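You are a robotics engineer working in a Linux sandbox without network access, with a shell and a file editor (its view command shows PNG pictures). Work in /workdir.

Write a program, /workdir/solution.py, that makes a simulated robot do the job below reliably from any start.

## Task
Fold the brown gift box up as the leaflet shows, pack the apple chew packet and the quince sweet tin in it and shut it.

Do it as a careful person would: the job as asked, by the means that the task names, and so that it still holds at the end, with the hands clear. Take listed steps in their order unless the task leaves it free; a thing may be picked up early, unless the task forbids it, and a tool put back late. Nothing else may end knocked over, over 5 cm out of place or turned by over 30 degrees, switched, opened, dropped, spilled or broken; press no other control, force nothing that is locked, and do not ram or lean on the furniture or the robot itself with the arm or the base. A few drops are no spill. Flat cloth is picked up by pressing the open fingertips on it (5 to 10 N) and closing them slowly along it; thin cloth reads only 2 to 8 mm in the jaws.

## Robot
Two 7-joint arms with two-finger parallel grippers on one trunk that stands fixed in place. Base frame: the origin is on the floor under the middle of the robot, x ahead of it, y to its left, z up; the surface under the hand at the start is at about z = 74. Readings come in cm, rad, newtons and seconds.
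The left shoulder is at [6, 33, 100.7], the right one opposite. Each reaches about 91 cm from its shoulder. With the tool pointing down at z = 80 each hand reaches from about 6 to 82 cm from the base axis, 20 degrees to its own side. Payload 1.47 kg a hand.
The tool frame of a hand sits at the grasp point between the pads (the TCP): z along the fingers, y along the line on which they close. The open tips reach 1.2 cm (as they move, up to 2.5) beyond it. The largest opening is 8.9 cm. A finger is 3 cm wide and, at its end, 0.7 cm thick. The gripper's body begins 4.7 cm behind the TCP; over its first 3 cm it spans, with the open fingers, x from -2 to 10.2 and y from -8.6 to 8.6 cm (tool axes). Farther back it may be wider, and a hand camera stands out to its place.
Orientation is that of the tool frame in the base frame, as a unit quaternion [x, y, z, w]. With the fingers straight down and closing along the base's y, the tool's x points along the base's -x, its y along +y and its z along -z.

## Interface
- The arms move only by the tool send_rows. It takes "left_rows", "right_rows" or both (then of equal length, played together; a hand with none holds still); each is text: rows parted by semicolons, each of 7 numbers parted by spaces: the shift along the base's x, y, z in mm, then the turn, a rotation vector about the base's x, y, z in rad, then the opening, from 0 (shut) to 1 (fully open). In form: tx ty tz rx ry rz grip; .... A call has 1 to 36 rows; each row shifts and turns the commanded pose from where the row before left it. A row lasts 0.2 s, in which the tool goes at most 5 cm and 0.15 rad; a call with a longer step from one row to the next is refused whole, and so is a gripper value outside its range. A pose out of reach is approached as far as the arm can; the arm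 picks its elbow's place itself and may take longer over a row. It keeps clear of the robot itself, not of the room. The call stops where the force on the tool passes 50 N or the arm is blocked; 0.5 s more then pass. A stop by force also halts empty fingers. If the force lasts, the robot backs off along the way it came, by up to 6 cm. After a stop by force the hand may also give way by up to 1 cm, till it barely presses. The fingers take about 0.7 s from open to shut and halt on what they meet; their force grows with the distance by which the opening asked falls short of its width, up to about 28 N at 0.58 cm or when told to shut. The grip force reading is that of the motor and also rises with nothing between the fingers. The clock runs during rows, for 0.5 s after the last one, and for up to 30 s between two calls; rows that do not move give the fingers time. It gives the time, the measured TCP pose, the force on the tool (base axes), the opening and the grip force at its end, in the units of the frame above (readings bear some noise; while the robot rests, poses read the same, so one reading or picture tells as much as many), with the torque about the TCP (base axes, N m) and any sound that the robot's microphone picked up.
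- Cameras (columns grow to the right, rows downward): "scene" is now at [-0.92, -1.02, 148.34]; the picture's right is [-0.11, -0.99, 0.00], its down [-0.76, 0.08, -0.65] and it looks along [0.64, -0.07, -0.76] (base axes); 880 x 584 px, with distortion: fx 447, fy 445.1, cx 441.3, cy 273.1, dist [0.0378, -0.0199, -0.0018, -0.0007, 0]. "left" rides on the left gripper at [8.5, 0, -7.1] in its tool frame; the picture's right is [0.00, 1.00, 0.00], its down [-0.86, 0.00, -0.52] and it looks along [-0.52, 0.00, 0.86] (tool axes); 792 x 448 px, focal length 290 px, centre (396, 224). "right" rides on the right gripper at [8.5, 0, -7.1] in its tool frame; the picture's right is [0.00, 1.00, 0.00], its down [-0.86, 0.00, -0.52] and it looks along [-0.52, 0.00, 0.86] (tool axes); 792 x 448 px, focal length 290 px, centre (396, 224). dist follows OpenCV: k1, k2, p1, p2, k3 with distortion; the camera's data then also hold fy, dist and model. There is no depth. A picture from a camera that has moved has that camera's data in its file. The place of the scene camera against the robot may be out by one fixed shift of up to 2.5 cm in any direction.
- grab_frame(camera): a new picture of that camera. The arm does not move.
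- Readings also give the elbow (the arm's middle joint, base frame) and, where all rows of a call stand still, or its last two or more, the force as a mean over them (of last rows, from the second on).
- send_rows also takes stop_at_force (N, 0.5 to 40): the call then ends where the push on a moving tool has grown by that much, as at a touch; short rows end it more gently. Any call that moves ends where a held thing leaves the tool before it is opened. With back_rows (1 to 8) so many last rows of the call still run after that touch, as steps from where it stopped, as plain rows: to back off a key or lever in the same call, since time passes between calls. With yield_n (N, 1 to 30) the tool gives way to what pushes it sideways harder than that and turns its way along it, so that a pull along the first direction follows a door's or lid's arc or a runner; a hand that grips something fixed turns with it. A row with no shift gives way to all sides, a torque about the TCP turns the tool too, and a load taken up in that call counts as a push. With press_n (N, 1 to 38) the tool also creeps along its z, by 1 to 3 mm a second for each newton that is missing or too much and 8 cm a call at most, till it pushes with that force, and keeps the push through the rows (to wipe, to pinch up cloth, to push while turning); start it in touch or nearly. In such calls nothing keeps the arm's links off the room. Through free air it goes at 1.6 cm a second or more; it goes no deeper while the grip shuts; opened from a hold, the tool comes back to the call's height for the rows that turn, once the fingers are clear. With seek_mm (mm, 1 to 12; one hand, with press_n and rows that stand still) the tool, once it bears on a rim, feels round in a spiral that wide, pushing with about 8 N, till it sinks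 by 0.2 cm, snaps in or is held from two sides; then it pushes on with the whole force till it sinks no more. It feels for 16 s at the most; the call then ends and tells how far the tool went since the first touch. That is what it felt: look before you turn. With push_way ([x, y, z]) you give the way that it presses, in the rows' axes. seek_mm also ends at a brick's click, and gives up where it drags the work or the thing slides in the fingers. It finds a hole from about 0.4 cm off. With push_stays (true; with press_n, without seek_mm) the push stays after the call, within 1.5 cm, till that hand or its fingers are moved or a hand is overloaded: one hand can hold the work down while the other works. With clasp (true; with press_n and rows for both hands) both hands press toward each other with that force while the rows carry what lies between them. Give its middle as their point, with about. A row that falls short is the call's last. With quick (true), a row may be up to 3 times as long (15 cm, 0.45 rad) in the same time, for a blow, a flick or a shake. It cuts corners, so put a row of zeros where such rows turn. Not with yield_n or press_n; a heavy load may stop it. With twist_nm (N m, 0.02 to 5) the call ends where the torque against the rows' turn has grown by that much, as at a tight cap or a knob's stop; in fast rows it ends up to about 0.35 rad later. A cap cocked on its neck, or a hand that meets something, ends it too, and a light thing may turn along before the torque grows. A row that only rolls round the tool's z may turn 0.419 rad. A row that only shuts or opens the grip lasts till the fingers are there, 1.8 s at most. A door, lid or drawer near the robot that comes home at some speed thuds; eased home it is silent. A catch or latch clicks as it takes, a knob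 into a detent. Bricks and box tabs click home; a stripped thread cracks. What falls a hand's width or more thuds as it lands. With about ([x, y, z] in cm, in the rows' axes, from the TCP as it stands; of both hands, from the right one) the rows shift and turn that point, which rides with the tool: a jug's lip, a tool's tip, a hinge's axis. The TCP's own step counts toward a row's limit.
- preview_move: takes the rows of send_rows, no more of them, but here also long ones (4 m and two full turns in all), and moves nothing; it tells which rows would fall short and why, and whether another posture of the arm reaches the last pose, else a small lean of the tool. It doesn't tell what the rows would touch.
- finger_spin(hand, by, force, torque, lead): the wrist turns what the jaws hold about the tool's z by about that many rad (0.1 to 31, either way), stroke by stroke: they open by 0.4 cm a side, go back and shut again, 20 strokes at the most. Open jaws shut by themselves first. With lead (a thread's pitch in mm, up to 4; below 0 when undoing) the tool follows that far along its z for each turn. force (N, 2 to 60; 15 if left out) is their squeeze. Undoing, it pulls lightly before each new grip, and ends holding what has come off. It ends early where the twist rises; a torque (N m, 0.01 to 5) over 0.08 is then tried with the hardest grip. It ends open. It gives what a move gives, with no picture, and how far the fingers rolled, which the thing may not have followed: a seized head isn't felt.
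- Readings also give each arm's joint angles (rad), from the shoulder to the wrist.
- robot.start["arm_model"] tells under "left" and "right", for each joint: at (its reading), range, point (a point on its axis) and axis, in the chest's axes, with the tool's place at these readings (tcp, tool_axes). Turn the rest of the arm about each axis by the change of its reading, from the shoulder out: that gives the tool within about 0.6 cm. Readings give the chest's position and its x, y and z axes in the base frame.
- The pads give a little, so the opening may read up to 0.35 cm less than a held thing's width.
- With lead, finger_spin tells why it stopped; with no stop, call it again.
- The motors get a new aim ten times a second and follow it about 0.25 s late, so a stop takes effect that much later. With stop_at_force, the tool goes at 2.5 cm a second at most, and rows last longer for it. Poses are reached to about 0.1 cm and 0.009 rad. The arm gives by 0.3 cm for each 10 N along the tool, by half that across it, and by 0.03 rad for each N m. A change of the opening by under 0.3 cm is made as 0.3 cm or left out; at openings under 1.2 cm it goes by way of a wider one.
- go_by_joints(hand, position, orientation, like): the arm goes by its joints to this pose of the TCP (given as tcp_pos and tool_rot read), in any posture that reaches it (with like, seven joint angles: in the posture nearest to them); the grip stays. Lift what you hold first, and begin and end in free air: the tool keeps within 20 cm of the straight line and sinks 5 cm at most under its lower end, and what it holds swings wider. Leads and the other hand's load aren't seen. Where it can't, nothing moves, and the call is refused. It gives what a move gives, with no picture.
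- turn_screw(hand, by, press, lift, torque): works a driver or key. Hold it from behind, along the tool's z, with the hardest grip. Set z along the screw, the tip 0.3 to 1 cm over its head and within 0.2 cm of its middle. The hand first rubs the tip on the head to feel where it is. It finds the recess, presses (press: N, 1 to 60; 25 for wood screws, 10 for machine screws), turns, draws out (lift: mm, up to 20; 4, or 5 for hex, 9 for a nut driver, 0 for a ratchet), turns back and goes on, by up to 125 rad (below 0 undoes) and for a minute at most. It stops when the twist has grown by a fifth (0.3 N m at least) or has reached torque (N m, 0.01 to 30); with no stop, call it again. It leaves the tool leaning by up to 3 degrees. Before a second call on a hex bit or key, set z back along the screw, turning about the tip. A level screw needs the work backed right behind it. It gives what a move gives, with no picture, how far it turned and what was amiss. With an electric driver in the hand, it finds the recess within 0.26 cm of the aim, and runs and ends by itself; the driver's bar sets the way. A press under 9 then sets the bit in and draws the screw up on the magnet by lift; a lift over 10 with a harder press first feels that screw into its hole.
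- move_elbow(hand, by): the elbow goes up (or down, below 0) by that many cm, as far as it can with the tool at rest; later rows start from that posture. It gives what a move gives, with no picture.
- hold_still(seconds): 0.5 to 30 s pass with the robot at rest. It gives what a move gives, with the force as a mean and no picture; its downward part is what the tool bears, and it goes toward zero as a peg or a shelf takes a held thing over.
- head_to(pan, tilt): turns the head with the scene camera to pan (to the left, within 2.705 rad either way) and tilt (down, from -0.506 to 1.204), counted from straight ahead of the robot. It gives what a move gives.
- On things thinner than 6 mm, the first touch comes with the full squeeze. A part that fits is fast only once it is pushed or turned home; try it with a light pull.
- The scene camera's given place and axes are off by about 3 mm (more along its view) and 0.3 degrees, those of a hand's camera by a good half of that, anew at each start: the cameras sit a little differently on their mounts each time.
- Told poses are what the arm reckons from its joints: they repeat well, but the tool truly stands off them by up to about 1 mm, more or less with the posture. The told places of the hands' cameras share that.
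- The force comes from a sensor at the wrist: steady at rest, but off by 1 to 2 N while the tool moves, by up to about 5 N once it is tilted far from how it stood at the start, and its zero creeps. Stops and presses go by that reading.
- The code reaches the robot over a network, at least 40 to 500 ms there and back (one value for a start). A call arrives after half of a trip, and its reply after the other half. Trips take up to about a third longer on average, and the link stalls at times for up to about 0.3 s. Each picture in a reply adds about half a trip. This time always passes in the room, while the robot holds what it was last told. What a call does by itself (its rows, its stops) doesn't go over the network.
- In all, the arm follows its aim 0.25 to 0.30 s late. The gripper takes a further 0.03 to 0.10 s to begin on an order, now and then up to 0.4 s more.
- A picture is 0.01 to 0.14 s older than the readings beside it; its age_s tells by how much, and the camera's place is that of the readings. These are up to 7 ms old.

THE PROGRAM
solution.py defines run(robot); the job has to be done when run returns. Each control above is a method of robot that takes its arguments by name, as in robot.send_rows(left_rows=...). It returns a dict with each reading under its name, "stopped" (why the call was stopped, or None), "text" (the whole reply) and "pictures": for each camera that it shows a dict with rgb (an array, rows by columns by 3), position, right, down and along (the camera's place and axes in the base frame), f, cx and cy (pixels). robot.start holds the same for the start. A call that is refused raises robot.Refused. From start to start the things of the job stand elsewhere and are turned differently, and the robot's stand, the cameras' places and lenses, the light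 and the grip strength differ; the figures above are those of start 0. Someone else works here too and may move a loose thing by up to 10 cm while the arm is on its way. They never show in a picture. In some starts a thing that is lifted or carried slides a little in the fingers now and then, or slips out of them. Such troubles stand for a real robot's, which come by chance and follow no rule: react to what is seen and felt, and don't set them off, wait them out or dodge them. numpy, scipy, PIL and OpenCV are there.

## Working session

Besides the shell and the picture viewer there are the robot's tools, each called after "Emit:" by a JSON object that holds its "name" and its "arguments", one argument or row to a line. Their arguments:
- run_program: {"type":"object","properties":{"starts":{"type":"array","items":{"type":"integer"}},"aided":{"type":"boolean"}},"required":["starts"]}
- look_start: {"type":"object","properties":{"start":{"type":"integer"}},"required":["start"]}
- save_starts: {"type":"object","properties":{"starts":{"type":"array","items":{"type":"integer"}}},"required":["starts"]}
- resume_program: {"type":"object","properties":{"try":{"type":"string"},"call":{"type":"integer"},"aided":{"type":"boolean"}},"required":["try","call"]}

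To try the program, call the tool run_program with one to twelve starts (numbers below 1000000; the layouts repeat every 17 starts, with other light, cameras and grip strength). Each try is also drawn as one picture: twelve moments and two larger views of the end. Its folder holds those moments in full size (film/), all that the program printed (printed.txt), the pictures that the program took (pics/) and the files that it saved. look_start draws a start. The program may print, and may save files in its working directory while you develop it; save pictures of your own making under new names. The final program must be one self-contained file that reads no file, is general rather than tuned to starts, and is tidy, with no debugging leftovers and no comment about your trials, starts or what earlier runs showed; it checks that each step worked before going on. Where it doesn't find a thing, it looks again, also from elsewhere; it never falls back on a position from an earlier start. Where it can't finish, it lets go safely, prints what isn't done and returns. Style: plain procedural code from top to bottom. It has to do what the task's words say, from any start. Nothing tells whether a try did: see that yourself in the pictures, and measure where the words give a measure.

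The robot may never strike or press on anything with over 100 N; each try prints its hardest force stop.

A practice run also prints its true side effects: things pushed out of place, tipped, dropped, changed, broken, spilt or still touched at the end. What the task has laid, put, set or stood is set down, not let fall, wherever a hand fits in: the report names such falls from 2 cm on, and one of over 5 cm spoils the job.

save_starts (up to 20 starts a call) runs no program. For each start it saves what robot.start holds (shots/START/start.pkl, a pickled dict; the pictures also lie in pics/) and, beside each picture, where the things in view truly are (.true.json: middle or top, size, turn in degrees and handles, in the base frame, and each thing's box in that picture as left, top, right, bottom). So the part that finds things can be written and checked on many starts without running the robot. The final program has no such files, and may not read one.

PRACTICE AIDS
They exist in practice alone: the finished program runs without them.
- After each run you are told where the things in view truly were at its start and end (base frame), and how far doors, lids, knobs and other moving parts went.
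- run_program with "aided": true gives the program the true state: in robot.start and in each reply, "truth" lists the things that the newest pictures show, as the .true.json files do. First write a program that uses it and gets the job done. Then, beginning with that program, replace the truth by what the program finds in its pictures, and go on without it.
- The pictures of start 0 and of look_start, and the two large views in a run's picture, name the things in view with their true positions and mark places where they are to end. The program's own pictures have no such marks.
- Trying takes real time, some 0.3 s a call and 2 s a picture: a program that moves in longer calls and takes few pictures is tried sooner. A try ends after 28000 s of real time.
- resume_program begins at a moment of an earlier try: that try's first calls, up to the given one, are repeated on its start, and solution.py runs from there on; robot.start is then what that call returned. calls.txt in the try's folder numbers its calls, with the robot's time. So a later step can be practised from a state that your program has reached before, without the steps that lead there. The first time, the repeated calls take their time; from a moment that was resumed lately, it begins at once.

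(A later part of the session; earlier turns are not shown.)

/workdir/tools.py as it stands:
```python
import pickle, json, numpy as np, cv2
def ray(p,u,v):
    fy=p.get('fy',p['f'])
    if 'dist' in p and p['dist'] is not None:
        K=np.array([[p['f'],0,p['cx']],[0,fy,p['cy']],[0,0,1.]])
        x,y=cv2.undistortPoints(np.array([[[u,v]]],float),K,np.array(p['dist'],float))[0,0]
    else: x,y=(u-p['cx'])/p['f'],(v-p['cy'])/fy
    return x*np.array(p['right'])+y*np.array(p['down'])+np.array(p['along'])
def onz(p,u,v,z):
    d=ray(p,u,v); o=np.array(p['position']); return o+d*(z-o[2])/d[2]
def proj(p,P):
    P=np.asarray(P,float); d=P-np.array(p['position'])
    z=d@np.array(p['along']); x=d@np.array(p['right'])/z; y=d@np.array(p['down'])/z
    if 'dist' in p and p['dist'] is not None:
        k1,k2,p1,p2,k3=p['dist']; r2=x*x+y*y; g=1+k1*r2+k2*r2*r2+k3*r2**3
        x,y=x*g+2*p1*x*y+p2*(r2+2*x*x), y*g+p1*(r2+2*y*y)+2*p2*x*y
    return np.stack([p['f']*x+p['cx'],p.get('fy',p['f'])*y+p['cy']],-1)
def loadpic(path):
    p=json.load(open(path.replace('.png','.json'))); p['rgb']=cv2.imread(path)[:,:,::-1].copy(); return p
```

Emit:
{"name": "run_program", "arguments": {
  "starts": [8],
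  "aided": true
}}

```text
start 8: the program ran to its end; ended at 24 s after 24 calls; force stops 0; side effects: none; picture: runs/002_start8/film.png
truly, at the start (base frame, cm): brown gift box middle [55.8, -1.7, 74.1], turned -90.0 degrees; apple chew packet middle [68.6, -42.4, 74.9], turned -47.0 degrees; brown gift box inside top [56.2, -1.7, 74.3], turned -90.0 degrees; quince sweet tin middle [63.2, 31.4, 74.9], turned 92.0 degrees
truly, at the end (base frame, cm): brown gift box middle [55.8, -1.7, 74.1], turned -90.0 degrees; apple chew packet middle [68.6, -42.4, 74.9], turned -47.0 degrees; brown gift box inside top [56.2, -1.7, 74.3], turned -90.0 degrees; quince sweet tin middle [63.2, 31.4, 74.9], turned 92.0 degrees; brown gift box right front ear middle [47.5, -12.6, 74.1], turned to -0.0 degrees (shut 90.0, open 0.0); brown gift box right outer wall middle [55.8, -13.6, 74.1], turned to -0.0 degrees (shut 90.0, open 0.0); brown gift box right wall top middle [55.8, -17.0, 74.1], turned to 0.0 degrees (shut 90.0, open 0.0); brown gift box right inner wall middle [55.8, -20.3, 74.1], turned to 0.0 degrees (shut 90.0, open 0.0); brown gift box front wall middle [47.4, -1.7, 74.1], turned to 0.0 degrees (shut 90.0, open 0.0); brown gift box right back ear middle [64.1, -12.5, 74.1], turned to 0.0 degrees (shut 90.0, open 0.0); brown gift box back wall middle [64.3, -1.7, 74.1], turned to -0.0 degrees (shut 90.0, open 0.0); brown gift box right lid wing middle [72.6, -11.6, 74.1], turned to 0.0 degrees (shut 90.0, open 0.0); brown gift box left front ear middle [47.5, 9.2, 74.1], turned to -0.0 degrees (shut 90.0, open 0.0); brown gift box left outer wall middle [55.8, 10.2, 74.1], turned to -0.0 degrees (shut 90.0, open 0.0); brown gift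 box lid middle [72.6, -1.7, 74.1], turned to -0.0 degrees (shut 90.0, open 0.0); brown gift box left wall top middle [55.8, 13.6, 74.1], turned to 0.0 degrees (shut 90.0, open 0.0)
truly, parts that move: brown gift box lid turns from 90 (shut) to 0 (open) degrees: -0 at the start, -0 to -0 on the way, -0 at the end; brown gift box right lid wing turns from 90 (shut) to 0 (open) degrees: 0 at the start, 0 to 0 on the way, 0 at the end; brown gift box back wall turns from 90 (shut) to 0 (open) degrees: -0 at the start, -0 to -0 on the way, -0 at the end; brown gift box tuck flap turns from 90 (shut) to 0 (open) degrees: -0 at the start, -0 to -0 on the way, -0 at the end; brown gift box right back ear turns from 90 (shut) to 0 (open) degrees: 0 at the start, 0 to 0 on the way, 0 at the end; brown gift box left lid wing turns from 90 (shut) to 0 (open) degrees: 0 at the start, 0 to 0 on the way, 0 at the end; brown gift box left back ear turns from 90 (shut) to 0 (open) degrees: 0 at the start, 0 to 0 on the way, 0 at the end; brown gift box right outer wall turns from 90 (shut) to 0 (open) degrees: -0 at the start, -0 to -0 on the way, -0 at the end
31, 1.307, 2.423]
left_elbow: [13.29, 38.2, 129.12]
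right_tcp_pos: [71.27, -4.86, 105.86]
right_tool_rot: [0.002, 0.97, -0.001, 0.241]
right_force: [0.9, 0.2, 0.4]
right_moment: [-0.02, 0.15, -0.03]
right_width: 8.88
right_grip_force: 0.1
right_joint angles: [-1.988, -1.368, 1.155, 1.19, 1.566, 1.543, 3.065]
right_elbow: [21.92, -9.1, 108.69]
right hand out of reach, approached as far as the arm can: row 1 (row 1: joint 7 at its end (1 is at the shoulder); short by 3.8 cm and 0.0 rad)
right joints allow a turn about the tool's z of: [0.0, -6.109]
chest position: [-0.02, -0.0, 100.71]
chest axes: [[1.0, 0.0, 0.0], [0.0, 1.0, 0.0], [0.0, 0.0, 1.0]]
head pan, tilt: [-0.131, 0.829]
['stopped', 'text', 'clock', 'left_tcp_pos', 'left_tool_rot', 'left_force', 'left_moment', 'left_width', 'left_grip_force', 'left_joint angles', 'left_elbow', 'right_tcp_pos', 'right_tool_rot', 'right_force', 'right_moment', 'right_width', 'right_grip_force', 'right_joint angles', 'right_elbow', 'right hand out of reach, approached as far as the arm can', "right joints allow a turn about the tool's z of", 'chest position', 'chest axes', 'head pan, tilt', 'truth', 'pictures'] []
[61.59537948 -1.         97.52463622] [71.18, -4.83, 105.76] None
[71.59537948 -2.         87.52463622] [71.13, -4.79, 105.66] None
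[55.59537948 -1.         81.52463622] [70.4, -4.47, 104.55] None
[ 57.59537948 -14.          81.52463622] [57.61, -13.96, 81.57] None
[60.59537948 12.         81.52463622] [57.88, -10.15, 81.5] None
[ 50.          -2.47536819 107.59536664] [49.93, -2.61, 107.64]
clock: 22.2
left_tcp_pos: [49.92, -2.53, 107.61]
left_tool_rot: [0.616, 0.616, -0.347, 0.348]
left_force: [0.4, -0.2, 0.0]
left_moment: [0.03, 0.04, -0.05]
left_width: 8.88
left_grip_force: 0.1
left_joint angles: [0.213, 0.005, 0.185, 2.023, 1.189, 1.014, 1.335]
left_elbow: [11.0, 30.89, 130.01]
right_tcp_pos: [50.04, -15.05, 99.92]
right_tool_rot: [0.217, 0.976, -0.002, -0.001]
right_force: [0.2, 0.2, 0.2]
right_moment: [-0.04, 0.04, -0.01]
right_width: 8.88
right_grip_force: 0.1
right_joint angles: [-1.876, -1.698, 0.812, 1.81, 1.511, 2.339, 3.061]
right_elbow: [18.5, -5.99, 100.6]
right hand out of reach, approached as far as the arm can: row 1 (row 1: joint 7 at its end (1 is at the shoulder); short by 0.0 cm and 0.122 rad)
right joints allow a turn about the tool's z of: [0.0, -6.109]
chest position: [-0.02, -0.0, 100.71]
chest axes: [[1.0, 0.0, 0.0], [0.0, 1.0, 0.0], [0.0, 0.0, 1.0]]
head pan, tilt: [-0.131, 0.829]
```

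```bash
cd /workdir/runs/002_start8; ls . pics film; cat calls.txt; head -40 printed.txt
```

```text
.:
calls.txt
film
film.png
pics
printed.txt
solution.py

film:
00_0s.png
01_0s.png
02_5s.png
03_5s.png
04_11s.png
05_11s.png
06_18s.png
07_18s.png
08_24s.png
09_24s.png
10_24s.png
11_24s.png

pics:
000_left.json
000_left.png
000_right.json
000_right.png
000_scene.json
000_scene.png
002_right.json
002_right.png
005_right.json
005_right.png
007_right.json
007_right.png
009_right.json
009_right.png
011_right.json
011_right.png
013_right.json
013_right.png
016_right.json
016_right.png
020_left.json
020_left.png
022_left.json
022_left.png
024_left.json
024_left.png
028_left.json
028_left.png
1 4.6 s send_rows
2 4.7 s grab_frame
3 5.5 s send_rows
4 5.5 s grab_frame
5 6.3 s send_rows
6 6.4 s grab_frame
7 7.2 s send_rows
8 7.3 s grab_frame
9 8.2 s send_rows
10 8.2 s grab_frame
11 10.5 s send_rows
12 10.5 s grab_frame
13 11.6 s send_rows
14 11.6 s grab_frame
15 13.4 s send_rows
16 17.6 s send_rows
17 17.7 s grab_frame
18 19.3 s send_rows
19 19.4 s grab_frame
20 20.7 s send_rows
21 20.8 s grab_frame
22 22.2 s send_rows
23 23.7 s hold_still
24 23.8 s grab_frame
['Refused', 'start']
clock: 4.6
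left_tcp_pos: [45.63, 66.04, 102.92]
left_tool_rot: [0.001, 1.0, 0.0, -0.001]
left_force: [-0.1, 0.0, 0.0]
left_moment: [0.0, 0.0, 0.0]
left_width: 8.88
left_grip_force: 0.1
left_joint angles: [-0.473, 0.131, -0.239, 1.707, 0.031, 1.307, 2.423]
left_elbow: [13.4, 38.19, 129.09]
right_tcp_pos: [71.17, -4.79, 105.84]
right_tool_rot: [0.002, 0.97, -0.001, 0.241]
right_force: [1.1, 0.1, 0.9]
right_moment: [-0.01, 0.2, -0.02]
right_width: 8.88
right_grip_force: 0.1
right_joint angles: [-1.984, -1.37, 1.154, 1.196, 1.566, 1.543, 3.063]
right_elbow: [21.79, -9.01, 108.59]
right hand out of reach, approached as far as the arm can: row 18 (row 18: joint 7 at its end (1 is at the shoulder); short by 3.2 cm and 0.017 rad)
right joints allow a turn about the tool's z of: [0.0, -6.109]
chest position: [-0.02, -0.0, 100.71]
chest axes: [[1.0, 0.0001, 0.0], [-0.0001, 1.0, 0.0], [0.0, 0.0, 1.0]]
head pan, tilt: [-0.131, 0.829]
['stopped', 'text', 'clock', 'left_tcp_pos', 'left_tool_rot', 'left_force', 'left_moment', 'left_width', 'left_grip_force', 'left_joint angles', 'left_elbow', 'right_tcp_pos', 'right_tool_rot', 'right_force', 'right_moment', 'right_width', 'right_grip_force', 'right_joint angles', 'right_elbow', 'right hand out of reach, approached as far as the arm can', "right joints allow a turn about the tool's z of", 'chest position', 'chest axes', 'head pan, tilt', 'truth', 'pictures'] []
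clock: 5.5
left_tcp_pos: [45.6, 66.05, 102.92]
left_tool_rot: [0.001, 1.0, 0.0, -0.001]
left_force: [0.1, 0.0, -0.1]
left_moment: [0.01, 0.03, 0.0]
left_width: 8.88
left_grip_force: 0.1
left_joint angles: [-0.473, 0.131, -0.239, 1.707, 0.031, 1.307, 2.423]
left_elbow: [13.29, 38.2, 129.12]
right_tcp_pos: [71.27, -4.86, 105.86]
right_tool_rot: [0.002, 0.97, -0.001, 0.241]
right_force: [0.9, 0.2, 0.4]
right_moment: [-0.02, 0.15, -0.03]
right_width: 8.88
right_grip_force: 0.1
right_joint angles: [-1.988, -1.368, 1.155, 1.19, 1.566, 1.543, 3.065]
```

View /workdir/runs/002_start8/film.png

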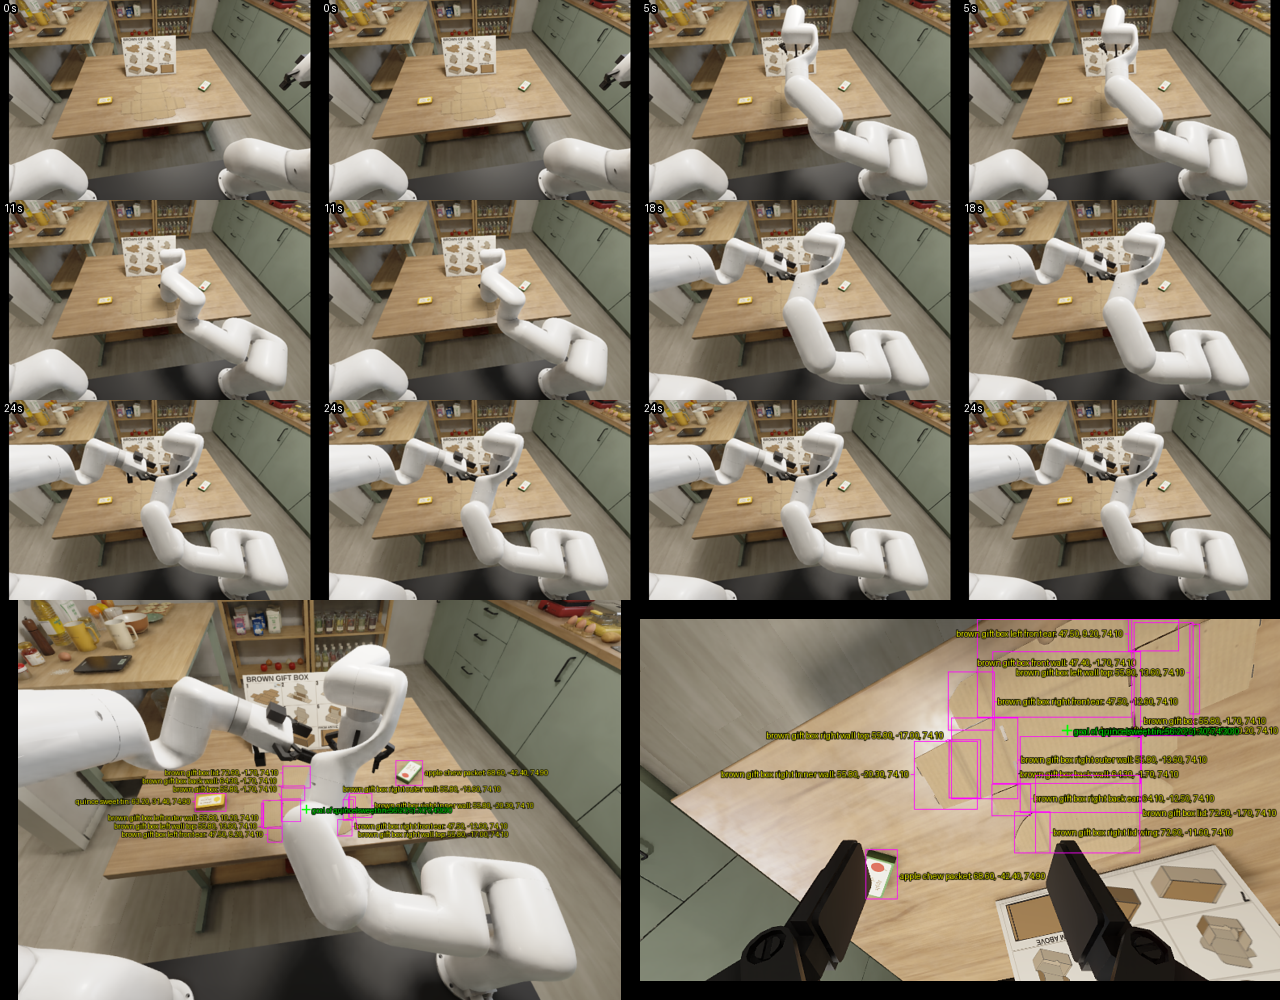

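```bash
cd /workdir; python3 -c "
import cv2,numpy as np
d='runs/002_start8/pics/'
a=cv2.imread(d+'002_right.png')[::-1,::-1]
cv2.imwrite('tmp/a.png',cv2.resize(a[0:330,180:620],None,fx=3.5,fy=3.5,interpolation=cv2.INTER_CUBIC))
ims=[cv2.imread(d+n+'.png') for n in ['013_right','016_right','020_left','022_left','024_left','028_left']]
cv2.imwrite('tmp/b.png',np.vstack([np.hstack(ims[i:i+2]) for i in (0,2,4)]))
"
```

```text
(no output)
```

View /workdir/tmp/a.png

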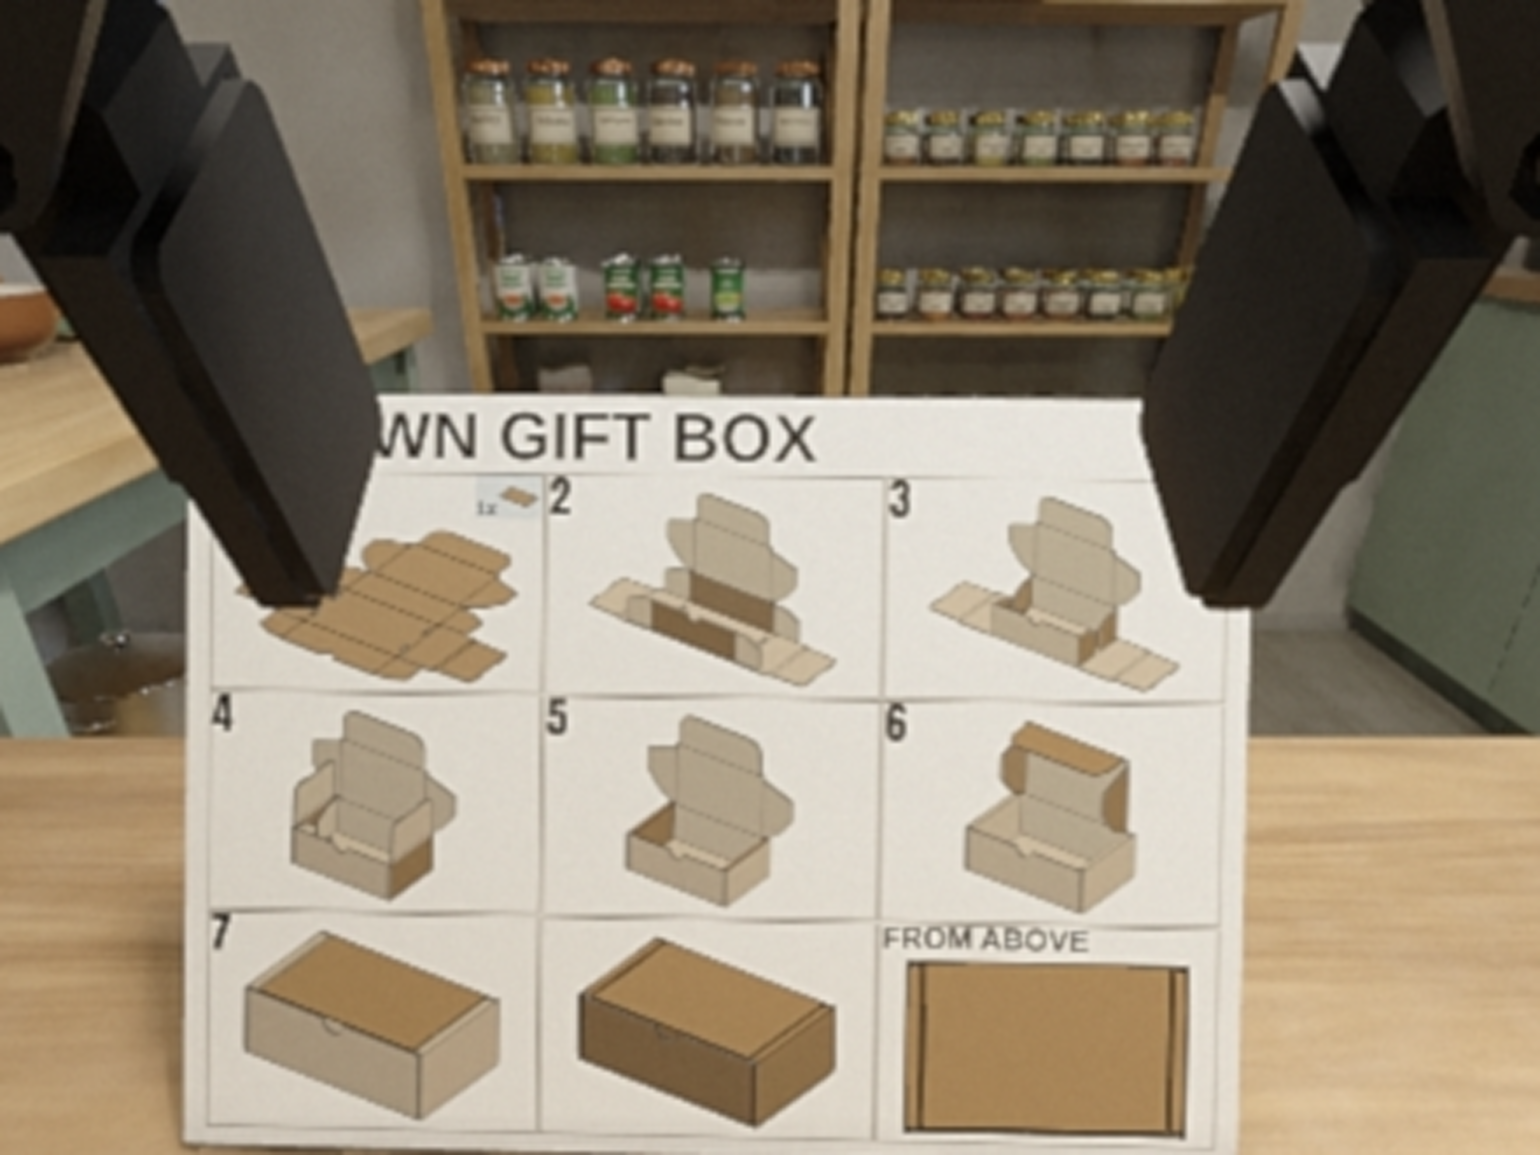

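View /workdir/tmp/b.png

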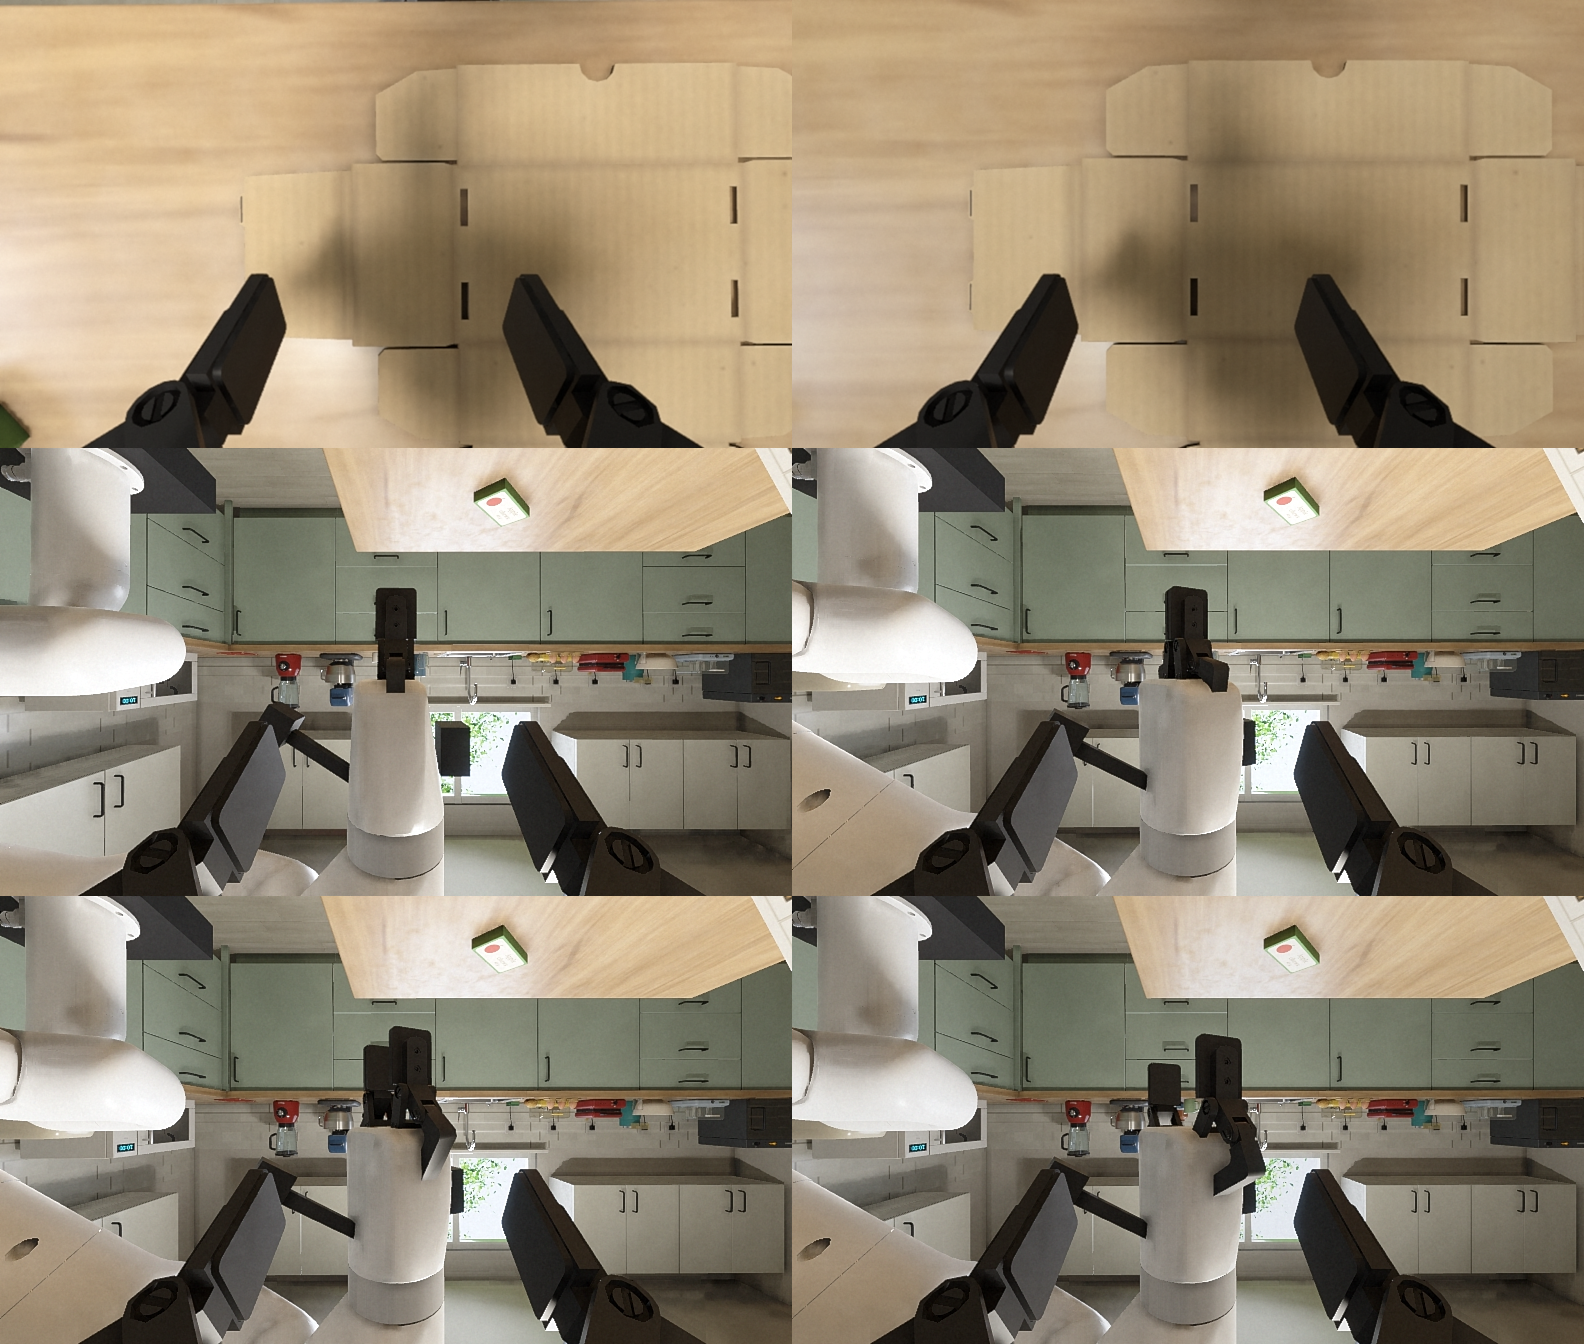

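```bash
cd /workdir; python3 -c "
import importlib
for m in ['mujoco','matplotlib','numba','sklearn','torch','trimesh','skimage','shapely']:
    try: importlib.import_module(m); print(m,'yes')
    except Exception as e: print(m,'no')
import numpy,scipy,cv2; print(numpy.__version__,scipy.__version__,cv2.__version__)
"; which gcc g++ cc; python3 -c "
import pickle,numpy as np
np.set_printoptions(precision=2,suppress=True,linewidth=150)
from scipy.spatial.transform import Rotation as Rot
for i in range(17):
    s=pickle.load(open(f'shots/{i}/start.pkl','rb'))
    print(i,np.array(s['left_joint angles']),np.array(s['right_joint angles']),s['chest position'])
for i in (0,1,2):
  s=pickle.load(open(f'shots/{i}/start.pkl','rb'))
  for h in ('left','right'):
    m=s['arm_model'][h]
    P=np.array(m['point']+[m['tcp']]);A=np.array(m['axis']+m['tool_axes'])
    for j in range(7):
        R=Rot.from_rotvec(-A[j]/np.linalg.norm(A[j])*m['at'][j]).as_matrix()
        P[j+1:]=(P[j+1:]-P[j])@R.T+P[j]; A[j+1:]=A[j+1:]@R.T
    print(h,P.ravel(),A.ravel())
"
```

```text
mujoco yes
matplotlib no
numba no
sklearn no
torch no
trimesh no
skimage no
shapely no
2.3.5 1.16.1 4.12.0
0 [-0.48  0.13 -0.25  1.59  0.03  1.42  2.4 ] [ 1.78 -0.62 -1.15  2.08 -0.57  1.38 -2.31] [-0.01, 0.01, 100.7]
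1 [ 0.69 -0.24 -0.24  2.16 -0.06  1.22 -2.67] [ 1.54 -0.78 -0.91  2.04 -0.59  1.64 -2.39] [0.02, 0.0, 100.71]
2 [-0.36 -0.28 -0.45  2.21 -0.13  1.19  2.4 ] [-0.11  0.15 -0.59  1.73  0.09  1.28  2.43] [0.0, 0.0, 100.72]
3 [ 0.63 -0.43 -0.27  2.13 -0.11  1.44 -2.74] [ 0.73 -0.13 -0.23  2.11 -0.03  1.15 -2.63] [-0.0, 0.01, 100.7]
4 [ 0.68 -0.29 -0.25  2.02 -0.07  1.4  -2.69] [-0.77 -0.26 -0.05  2.17 -0.01  1.23  2.33] [0.02, 0.01, 100.7]
5 [ 0.68 -0.3  -0.26  2.16 -0.08  1.27 -2.69] [ 2.02 -0.71 -1.57  1.76 -0.72  1.43 -2.56] [-0.01, -0.0, 100.7]
6 [-1.   -0.27  0.12  2.1   0.04  1.3   2.25] [-0.98  0.7   1.52  1.78 -0.71  1.38 -2.46] [-0.01, -0.02, 100.71]
7 [-0.43  0.13 -0.24  1.67  0.04  1.35  2.48] [ 1.32 -0.7  -0.74  2.14 -0.45  1.56 -2.42] [-0.01, 0.01, 100.69]
8 [-0.47  0.13 -0.24  1.71  0.03  1.31  2.42] [-0.49 -0.28 -0.27  2.03 -0.07  1.38  2.4 ] [-0.02, -0.0, 100.71]
9 [ 0.66 -0.34 -0.26  2.06 -0.09  1.42 -2.71] [ 1.49 -0.43 -0.89  2.05 -0.33  1.38 -2.43] [0.0, 0.01, 100.69]
10 [ 0.7  -0.13 -0.21  2.12 -0.03  1.14 -2.63] [-0.32 -0.29 -0.41  2.16 -0.12  1.25  2.46] [-0.01, 0.01, 100.68]
11 [-0.46  0.13 -0.24  1.7   0.03  1.32  2.44] [-1.2   0.41  1.63  1.98 -0.43  1.22 -2.55] [0.0, 0.01, 100.71]
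12 [ 0.66 -0.35 -0.26  2.07 -0.09  1.41 -2.71] [-0.15  0.14 -0.53  1.67  0.07  1.35  2.44] [0.0, 0.01, 100.71]
13 [-0.46  0.13 -0.24  1.66  0.03  1.36  2.43] [ 1.44 -0.43 -0.88  2.14 -0.34  1.3  -2.44] [0.01, -0.0, 100.71]
14 [-0.54 -0.27 -0.32  2.17 -0.09  1.23  2.33] [ 0.49  0.    0.08  2.    0.    1.13 -2.57] [-0.0, 0.0, 100.71]
15 [ 1.16 -0.34 -0.74  1.99 -0.23  1.41 -2.66] [ 0.75 -0.13 -0.23  1.92 -0.03  1.35 -2.62] [-0.02, 0.01, 100.7]
16 [ 0.69 -0.24 -0.24  2.16 -0.06  1.22 -2.67] [-0.96 -0.27  0.13  1.98  0.04  1.42  2.3 ] [0.02, 0.01, 100.69]
left [ 6.   33.    0.    6.   33.    0.    6.   33.01 29.3  11.25 33.   29.3   3.5  32.99 63.55  3.5  32.99 63.55 -4.1  33.   73.25 -4.1  33.   88.23] [ 0.  0. -1.  0.  1.  0.  0.  0. -1.  0.  1.  0. -0.  0. -1.  0.  1.  0. -0.  0. -1. -1.  0.  0. -0. -1. -0.  0. -0.  1.]
right [  6.   -33.     0.     6.   -33.     0.     6.   -33.    29.3   11.24 -33.01  29.3    3.49 -33.    63.55   3.49 -33.    63.55  -4.1  -33.01  73.25
  -4.11 -33.    88.23] [ 0.  0.  1.  0.  1.  0. -0. -0.  1.  0.  1. -0. -0.  0.  1.  0.  1. -0. -0. -0.  1. -1.  0. -0. -0. -1. -0. -0. -0.  1.]
left [ 6.   33.    0.    6.   33.    0.    5.99 33.   29.3  11.25 33.   29.3   3.51 33.   63.54  3.51 33.   63.54 -4.09 33.   73.23 -4.09 33.01 88.21] [ 0.  0. -1.  0.  1.  0.  0.  0. -1.  0.  1.  0. -0.  0. -1.  0.  1. -0.  0. -0. -1. -1. -0. -0.  0. -1.  0. -0.  0.  1.]
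right [  6.   -33.     0.     6.   -33.     0.     6.   -33.    29.3   11.25 -33.    29.3    3.49 -33.    63.56   3.49 -33.    63.56  -4.1  -33.    73.26
  -4.1  -33.    88.24] [ 0.  0.  1. -0.  1.  0. -0.  0.  1. -0.  1.  0. -0. -0.  1. -0.  1.  0. -0. -0.  1. -1. -0. -0.  0. -1. -0. -0. -0.  1.]
left [ 6.   33.    0.    6.   33.    0.    6.   33.   29.3  11.25 33.   29.3   3.5  33.   63.55  3.5  33.   63.55 -4.11 33.   73.24 -4.11 33.01 88.22] [ 0.  0. -1.  0.  1.  0.  0. -0. -1.  0.  1. -0.  0. -0. -1.  0.  1. -0.  0. -0. -1. -1.  0. -0. -0. -1.  0. -0.  0.  1.]
right [  6.   -33.     0.     6.   -33.     0.     6.   -33.    29.3   11.26 -33.    29.3    3.51 -33.01  63.55   3.51 -33.01  63.55  -4.08 -33.    73.26
  -4.08 -33.    88.24] [ 0.  0.  1. -0.  1.  0.  0.  0.  1. -0.  1.  0.  0. -0.  1. -0.  1.  0.  0. -0.  1. -1. -0.  0.  0. -1. -0.  0. -0.  1.]which: no gcc in (/usr/local/sbin:/usr/local/bin:/usr/sbin:/usr/bin:/sbin:/bin)
which: no g++ in (/usr/local/sbin:/usr/local/bin:/usr/sbin:/usr/bin:/sbin:/bin)
which: no cc in (/usr/local/sbin:/usr/local/bin:/usr/sbin:/usr/bin:/sbin:/bin)
```

```bash
cd /workdir; python3 -c "
import mujoco; print(mujoco.__version__)
import os
for gl in ['osmesa','egl']:
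    os.system(f'''MUJOCO_GL={gl} python3 -c \"
import mujoco
m=mujoco.MjModel.from_xml_string('<mujoco><worldbody><geom size=\\\\\"1\\\\\"/></worldbody></mujoco>');d=mujoco.MjData(m);mujoco.mj_forward(m,d)
r=mujoco.Renderer(m,100,100);r.update_scene(d);print('{gl}',r.render().shape)\" 2>&1 | tail -1''')
"
cat > lib0.py <<'EOF'
import numpy as np, cv2, json, pickle
from scipy.spatial.transform import Rotation as Rot
np.set_printoptions(precision=2, suppress=True, linewidth=170)
S = {}
HANDS = ('left', 'right')
DOWN = np.array([[-1., 0, 0], [0, 1, 0], [0, 0, -1]])
CAM_P = np.array([8.5, 0, -7.1])
CAM_R = np.array([[0, 1, 0], [-0.8555, 0, -0.5178], [-0.5178, 0, 0.8555]]).T
X, Y, Z = np.eye(3)

def unit(v):
    v = np.asarray(v, float); return v / np.linalg.norm(v)

def rot(axis, deg):
    return Rot.from_rotvec(unit(axis) * np.radians(deg)).as_matrix()

def note(r):
    S['r'] = r
    return r

def pose(h):
    r = S['r']
    return np.array(r[h + '_tcp_pos'], float), Rot.from_quat(r[h + '_tool_rot']).as_matrix()

def begin(robot):
    S['robot'] = robot; note(robot.start)
    S['grip'] = {h: min(1, robot.start[h + '_width'] / 8.88) for h in HANDS}
    S['cmd'] = {h: pose(h) for h in HANDS}

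JP = np.array([[0, 0, 0], [0, 0, 0], [0, 0, 29.3], [5.25, 0, 29.3], [-2.5, 0, 63.55], [-2.5, 0, 63.55], [-10.1, 0, 73.25], [-10.1, 0, 88.23]])
LIM = np.array([[-3.054, 3.054], [-2.02, 2.06], [-3.054, 3.054], [-0.05, 3.159], [-3.054, 3.054], [-1.658, 3.107], [-3.054, 3.054]])
def fk(h, q):
    s = -1 if h == 'left' else 1
    R = np.eye(3); p = np.array([6, -33. * s, 100.7]); P = []; A = []
    for j in range(7):
        c, n = np.cos(q[j]), np.sin(q[j])
        P.append(p)
        if j % 2: A.append(R[:, 1]); R = R @ np.array([[c, 0, n], [0, 1, 0], [-n, 0, c]])
        else: A.append(s * R[:, 2]); R = R @ np.array([[c, -s * n, 0], [s * n, c, 0], [0, 0, 1]])
        p = p + R @ (JP[j + 1] - JP[j])
    return p, R * [-1, -1, 1], np.array(P), np.array(A)

def ik(h, p, R, q0, rest=None, n=80):
    q = np.array(q0, float); rest = np.array(q0 if rest is None else rest, float)
    for i in range(n):
        p1, R1, P, A = fk(h, q)
        e = np.r_[(p - p1) / 30, Rot.from_matrix(R @ R1.T).as_rotvec()]
        J = np.c_[np.cross(A, p1 - P) / 30, A].T
        Ji = J.T @ np.linalg.inv(J @ J.T + 1e-3 * np.eye(6))
        d = Ji @ e + (0.3 if i < n - 15 else 0) * (np.eye(7) - Ji @ J) @ ((rest - q) * [1, 1, 1, 0, .3, 0, 0])
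        q = q + d / max(1, np.abs(d).max() / 0.3)
        q[6] = (q[6] + np.pi) % (2 * np.pi) - np.pi
        q[:6] = np.clip(q[:6], LIM[:6, 0], LIM[:6, 1])
    return q, np.linalg.norm(e)

def posture(h, p, R):
    s = -1 if h == 'left' else 1
    a = s * np.arctan2(p[1] + 33 * s, p[0] - 6)
    return ik(h, np.array(p, float), R, [a, 0.3, 0, 1.7, 0, 1.2, 0])

def jump(h, p, R):
    q, e = posture(h, p, R)
    r = note(S['robot'].go_by_joints(hand=h, position=[float(x) for x in p], orientation=[float(x) for x in Rot.from_matrix(R).as_quat()], like=[float(x) for x in q]))
    S['cmd'][h] = (np.array(p, float), R)
    return r

def go(targets, step=4.0, turn=0.13, **kw):
    n = 1; D = {}
    for h, (p, R, g) in targets.items():
        p0, R0 = pose(h)
        d = np.array(p) - p0; w = Rot.from_matrix(R @ R0.T).as_rotvec()
        n = max(n, int(np.ceil(np.linalg.norm(d) / step)), int(np.ceil(np.linalg.norm(w) / turn)))
        D[h] = (d, w, S['grip'][h] if g is None else g); S['grip'][h] = D[h][2]
    left = n
    while left > 0:
        k = min(36, left); left -= k
        a = {h + '_rows': ';'.join(['%.3f %.3f %.3f %.5f %.5f %.5f %.3f' % (*(d * 10 / n), *(w / n), g)] * k) for h, (d, w, g) in D.items()}
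        r = note(S['robot'].send_rows(**a, **kw))
        if r['stopped']: print('stopped', r['stopped']); break
    for k in r:
        if 'reach' in k: print(k, r[k])
    return r

def cam_pose(eye, at, up):
    z = unit(np.array(at, float) - eye); y = -np.array(up, float); y = unit(y - z * (y @ z)); x = np.cross(y, z)
    R = np.stack([x, y, z], 1) @ CAM_R.T
    R = Rot.from_matrix(R).as_matrix()
    return np.array(eye) - R @ CAM_P, R

def grab(c):
    r = S['robot'].grab_frame(camera=c)
    S['g'] = r
    return r['pictures'][c]

def angles(r=None):
    r = r or S['r']
    t = r.get('truth', [])
    if isinstance(t, dict): t = t.get('things', t)
    out = []
    for a in t:
        if a['name'] == 'brown gift box': out.append('box %s %s t%s' % (a['centre'], a['yaw'], a['tilt']))
        if 'now' in a and abs(a['now']) > 0.4: out.append('%s=%g' % (a['name'][15:], a['now']))
    return ', '.join(out)

def say(tag, h):
    r = S['r']
    print(tag, h, np.array(r[h + '_tcp_pos']), 'F', np.array(r[h + '_force']), 'w', r[h + '_width'], '|', angles(), [(k, v) for k, v in r.items() if 'sound' in k or 'hear' in k] or '')
EOF
python3 -c "
from lib0 import *
for i in (0,1,2,6):
  s=pickle.load(open(f'shots/{i}/start.pkl','rb'))
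  for h in HANDS:
    p,R,_,_=fk(h,s[h+'_joint angles']); print(p,s[h+'_tcp_pos'],Rot.from_matrix(R).as_quat())
for h in HANDS:
  for a in (0,90,180,-90):
    print(h,a,posture(h,[55,0,78],rot(Z,a)@DOWN))
"
```

```text
AttributeError: 'NoneType' object has no attribute 'glGetError'
AttributeError: 'NoneType' object has no attribute 'eglQueryString'
3.10.0
[ 45.09  66.72 107.03] [45.07, 66.74, 107.06] [ 0.  1.  0. -0.]
[ 45.64 -18.39 101.15] [45.65, -18.42, 101.14] [-0.  1.  0.  0.]
[ 43.27  16.47 101.02] [43.26, 16.49, 101.11] [-0.  1.  0. -0.]
[ 42.71 -26.38 107.79] [42.74, -26.35, 107.83] [ 0.  1.  0. -0.]
[32.4  63.13 99.88] [32.41, 63.11, 99.86] [-0.  1. -0.  0.]
[ 47.2  -64.14 101.98] [47.15, -64.16, 101.97] [-0.  1.  0.  0.]
[ 32.24  63.28 104.1 ] [32.22, 63.26, 104.03] [-0.  1.  0.  0.]
[ 56.94 -22.83  97.57] [56.95, -22.86, 97.54] [-0.  1.  0.  0.]
left 0 (array([ 0.59,  0.64,  0.  ,  1.71, -0.  ,  0.79, -2.55]), np.float64(3.2837180413285443e-16))
left 90 (array([ 0.59,  0.64,  0.  ,  1.71, -0.  ,  0.79, -0.98]), np.float64(5.099638878107899e-16))
left 180 (array([ 0.59,  0.64, -0.  ,  1.71,  0.  ,  0.79,  0.59]), np.float64(4.630326640584273e-16))
left -90 (array([ 0.59,  0.64, -0.  ,  1.71,  0.  ,  0.79,  2.16]), np.float64(5.392357005938007e-16))
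right 0 (array([ 0.59,  0.64,  0.  ,  1.71, -0.  ,  0.79, -2.55]), np.float64(3.2837180413285443e-16))
right 90 (array([ 0.59,  0.64, -0.  ,  1.71,  0.  ,  0.79,  2.16]), np.float64(5.392357005938007e-16))
right 180 (array([ 0.59,  0.64, -0.  ,  1.71,  0.  ,  0.79,  0.59]), np.float64(3.603015351742828e-16))
right -90 (array([ 0.59,  0.64,  0.  ,  1.71, -0.  ,  0.79, -0.98]), np.float64(5.099638878107899e-16))
```

```bash
cd /workdir; cat >> lib0.py <<'EOF'

def tool(az, lean=0, lean_az=0):
    a = np.radians(lean_az)
    return rot([-np.sin(a), np.cos(a), 0], lean) @ rot(Z, az - 180) @ DOWN
EOF
cat > e2.py <<'EOF'
def run(robot):
    begin(robot)
    C = np.array([55.8, -1.7, 74])
    p, R = cam_pose([55.8,-1.7,104], C, [1,0,0])
    r = jump('right', p, R); print(r['text'])
    grab('right'); print(S['g'].keys()); print(S['g']['truth'])
    for u, v, z in [(14,0,100),(20,0,93),(20,-7,89),(8,-9,89),(-6,-9,89),(0,-17,89),(-6,0,89)]:
        p, R = cam_pose([C[0]+u,C[1]+v,z], C+[u,v,0], [1,0,0])
        r = go({'right': (p, R, 1)})
        grab('right')
    go({'right': ([50,-15,100], tool(90), 0)})
    p, R = cam_pose([50,3,103],[50,-15,103],[0,0,1])
    jump('left', p+[0,10,0], R)
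    go({'left': (p, R, 1)})
    for az, g in [(90,0),(90,.5),(90,1),(0,1),(0,0),(-90,0),(-90,1)]:
        go({'right': ([50,-15,100], tool(az), g)}); note(robot.hold_still(seconds=.7)); print(S['r']['right_width'], pose('right')[0], pose('left')[0])
        grab('left')
EOF
cat lib0.py e2.py > solution.py
```

```text
(no output)
```

Emit:
{"name": "run_program", "arguments": {
  "starts": [8],
  "aided": true
}}

```text
start 8: the program crashed; ended at 20 s after 18 calls; force stops 0; side effects: none; picture: runs/003_start8/film.png
truly, at the start (base frame, cm): brown gift box middle [55.8, -1.7, 74.1], turned -90.0 degrees; apple chew packet middle [68.6, -42.4, 74.9], turned -47.0 degrees; brown gift box inside top [56.2, -1.7, 74.3], turned -90.0 degrees; quince sweet tin middle [63.2, 31.4, 74.9], turned 92.0 degrees
truly, at the end (base frame, cm): brown gift box middle [55.8, -1.7, 74.1], turned -90.0 degrees; apple chew packet middle [68.6, -42.4, 74.9], turned -47.0 degrees; brown gift box inside top [56.2, -1.7, 74.3], turned -90.0 degrees; quince sweet tin middle [63.2, 31.4, 74.9], turned 92.0 degrees; brown gift box right front ear middle [47.5, -12.6, 74.1], turned to -0.0 degrees (shut 90.0, open 0.0); brown gift box right outer wall middle [55.8, -13.6, 74.1], turned to -0.0 degrees (shut 90.0, open 0.0); brown gift box right wall top middle [55.8, -17.0, 74.1], turned to 0.0 degrees (shut 90.0, open 0.0); brown gift box right inner wall middle [55.8, -20.3, 74.1], turned to 0.0 degrees (shut 90.0, open 0.0); brown gift box front wall middle [47.4, -1.7, 74.1], turned to 0.0 degrees (shut 90.0, open 0.0); brown gift box right back ear middle [64.1, -12.5, 74.1], turned to 0.0 degrees (shut 90.0, open 0.0); brown gift box back wall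 middle [64.3, -1.7, 74.1], turned to -0.0 degrees (shut 90.0, open 0.0); brown gift box right lid wing middle [72.6, -11.6, 74.1], turned to 0.0 degrees (shut 90.0, open 0.0); brown gift box left front ear middle [47.5, 9.2, 74.1], turned to -0.0 degrees (shut 90.0, open 0.0); brown gift box left outer wall middle [55.8, 10.2, 74.1], turned to -0.0 degrees (shut 90.0, open 0.0); brown gift box lid middle [72.6, -1.7, 74.1], turned to -0.0 degrees (shut 90.0, open 0.0); brown gift box left back ear middle [64.1, 9.2, 74.1], turned to 0.0 degrees (shut 90.0, open 0.0)
truly, parts that move: brown gift box front wall turns from 90 (shut) to 0 (open) degrees: 0 at the start, 0 to 0 on the way, 0 at the end; brown gift box right front ear turns from 90 (shut) to 0 (open) degrees: -0 at the start, -0 to -0 on the way, -0 at the end; brown gift box back wall turns from 90 (shut) to 0 (open) degrees: -0 at the start, -0 to -0 on the way, -0 at the end; brown gift box left front ear turns from 90 (shut) to 0 (open) degrees: -0 at the start, -0 to -0 on the way, -0 at the end; brown gift box right outer wall turns from 90 (shut) to 0 (open) degrees: -0 at the start, -0 to -0 on the way, -0 at the end; brown gift box left outer wall turns from 90 (shut) to 0 (open) degrees: -0 at the start, -0 to -0 on the way, -0 at the end; brown gift box right wall top turns from 90 (shut) to 0 (open) degrees: 0 at the start, 0 to 0 on the way, 0 at the end; brown gift box left wall top turns from 90 (shut) to 0 (open) degrees: 0 at the start, 0 to 0 on the way, 0 at the end
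': 'turns', 'axis': [-1.0, 0.0, 0.0], 'pivot': [55.8, -10.5, 74.1], 'now': -0.0, 'shut_open': [90.0, 0.0]}, {'name': 'brown gift box left outer wall', 'centre': [55.8, 10.2, 74.1], 'moves': 'turns', 'axis': [1.0, 0.0, 0.0], 'pivot': [55.8, 7.1, 74.1], 'now': -0.0, 'shut_open': [90.0, 0.0]}, {'name': 'brown gift box right wall top', 'centre': [55.8, -17.0, 74.1], 'moves': 'turns', 'axis': [-1.0, 0.0, 0.0], 'pivot': [55.8, -16.6, 74.1], 'now': 0.0, 'shut_open': [90.0, 0.0]}, {'name': 'brown gift box left wall top', 'centre': [55.8, 13.6, 74.1], 'moves': 'turns', 'axis': [1.0, 0.0, 0.0], 'pivot': [55.8, 13.2, 74.1], 'now': 0.0, 'shut_open': [90.0, 0.0]}, {'name': 'brown gift box right back ear', 'centre': [64.1, -12.5, 74.1], 'handles': [[63.7, -14.4, 74.1]], 'moves': 'turns', 'axis': [-1.0, 0.0, 0.0], 'pivot': [64.3, -10.2, 74.1], 'now': 0.0, 'shut_open': [90.0, 0.0]}, {'name': 'brown gift box left back ear', 'centre': [64.1, 9.2, 74.1], 'handles': [[63.7, 11.0, 74.1]], 'moves': 'turns', 'axis': [1.0, 0.0, 0.0], 'pivot': [64.3, 6.8, 74.1], 'now': 0.0, 'shut_open': [90.0, 0.0]}, {'name': 'brown gift box right inner wall', 'centre': [55.8, -20.3, 74.1], 'handles': [[55.8, -22.5, 74.1]], 'moves': 'turns', 'axis': [-1.0, 0.0, 0.0], 'pivot': [55.8, -17.3, 74.1], 'now': 0.0, 'shut_open': [90.0, 0.0]}, {'name': 'brown gift box left inner wall', 'centre': [55.8, 16.9, 74.1], 'handles': [[55.8, 19.2, 74.1]], 'moves': 'turns', 'axis': [1.0, 0.0, 0.0], 'pivot': [55.8, 13.9, 74.1], 'now': 0.0, 'shut_open': [90.0, 0.0]}]
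Traceback (most recent call last):
  File "solution.py", line 124, in run
    jump('left', p+[0,10,0], R)
    ~~~~^^^^^^^^^^^^^^^^^^^^^^^
  File "solution.py", line 63, in jump
    r = note(S['robot'].go_by_joints(hand=h, position=[float(x) for x in p], orientation=[float(x) for x in Rot.from_matrix(R).as_quat()], like=[float(x) for x in q]))
             ~~~~~~~~~~~~~~~~~~~~~~~^^^^^^^^^^^^^^^^^^^^^^^^^^^^^^^^^^^^^^^^^^^^^^^^^^^^^^^^^^^^^^^^^^^^^^^^^^^^^^^^^^^^^^^^^^^^^^^^^^^^^^^^^^^^^^^^^^^^^^^^^^^^^^^^^^
Refused: it found no way there; nothing moved
```

```bash
cd /workdir; ls runs/003_start8/pics | grep png; cat >> tools.py <<'EOF'
def ortho(p,C,yaw,u0,u1,v0,v1,s,z):
    """picture with u up and v to the left, s px per cm"""
    u=u1-(np.arange(int((u1-u0)*s))+.5)/s; v=v1-(np.arange(int((v1-v0)*s))+.5)/s
    U,V=np.meshgrid(u,v,indexing='ij'); c,n=np.cos(yaw),np.sin(yaw)
    P=np.stack([C[0]+c*U-n*V,C[1]+n*U+c*V,np.full_like(U,z)],-1)
    m=proj(p,P).astype(np.float32)
    return cv2.remap(p['rgb'],m[...,0],m[...,1],cv2.INTER_CUBIC)
def grid(im,u1,v1,s,step=1):
    im=im.copy()
    for k in range(int(np.ceil(u1-im.shape[0]/s)),int(u1)+1):
        y=int(round((u1-k)*s)); cv2.putText(im,str(k),(2,y+4),0,.4,(0,0,255),1)
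        for j in range(int(np.ceil(v1-im.shape[1]/s)),int(v1)+1):
            cv2.circle(im,(int(round((v1-j)*s)),y),1,(0,0,255),-1)
    for j in range(int(np.ceil(v1-im.shape[1]/s)),int(v1)+1):
        cv2.putText(im,str(j),(int((v1-j)*s)-8,12),0,.4,(0,0,255),1)
    return im
EOF
python3 -c "
from tools import *
import glob
fs=sorted(glob.glob('runs/003_start8/pics/*_right.png'))[1:]
C=[55.8,-1.7]
p=loadpic(fs[1]); im=ortho(p,C,0,-13,30,-24,24,28,74.25)
cv2.imwrite('tmp/a.png',grid(im,30,24,28)[:,:,::-1])
"
```

```text
000_left.png
000_right.png
000_scene.png
002_right.png
005_right.png
007_right.png
009_right.png
011_right.png
014_right.png
016_right.png
019_right.png
```

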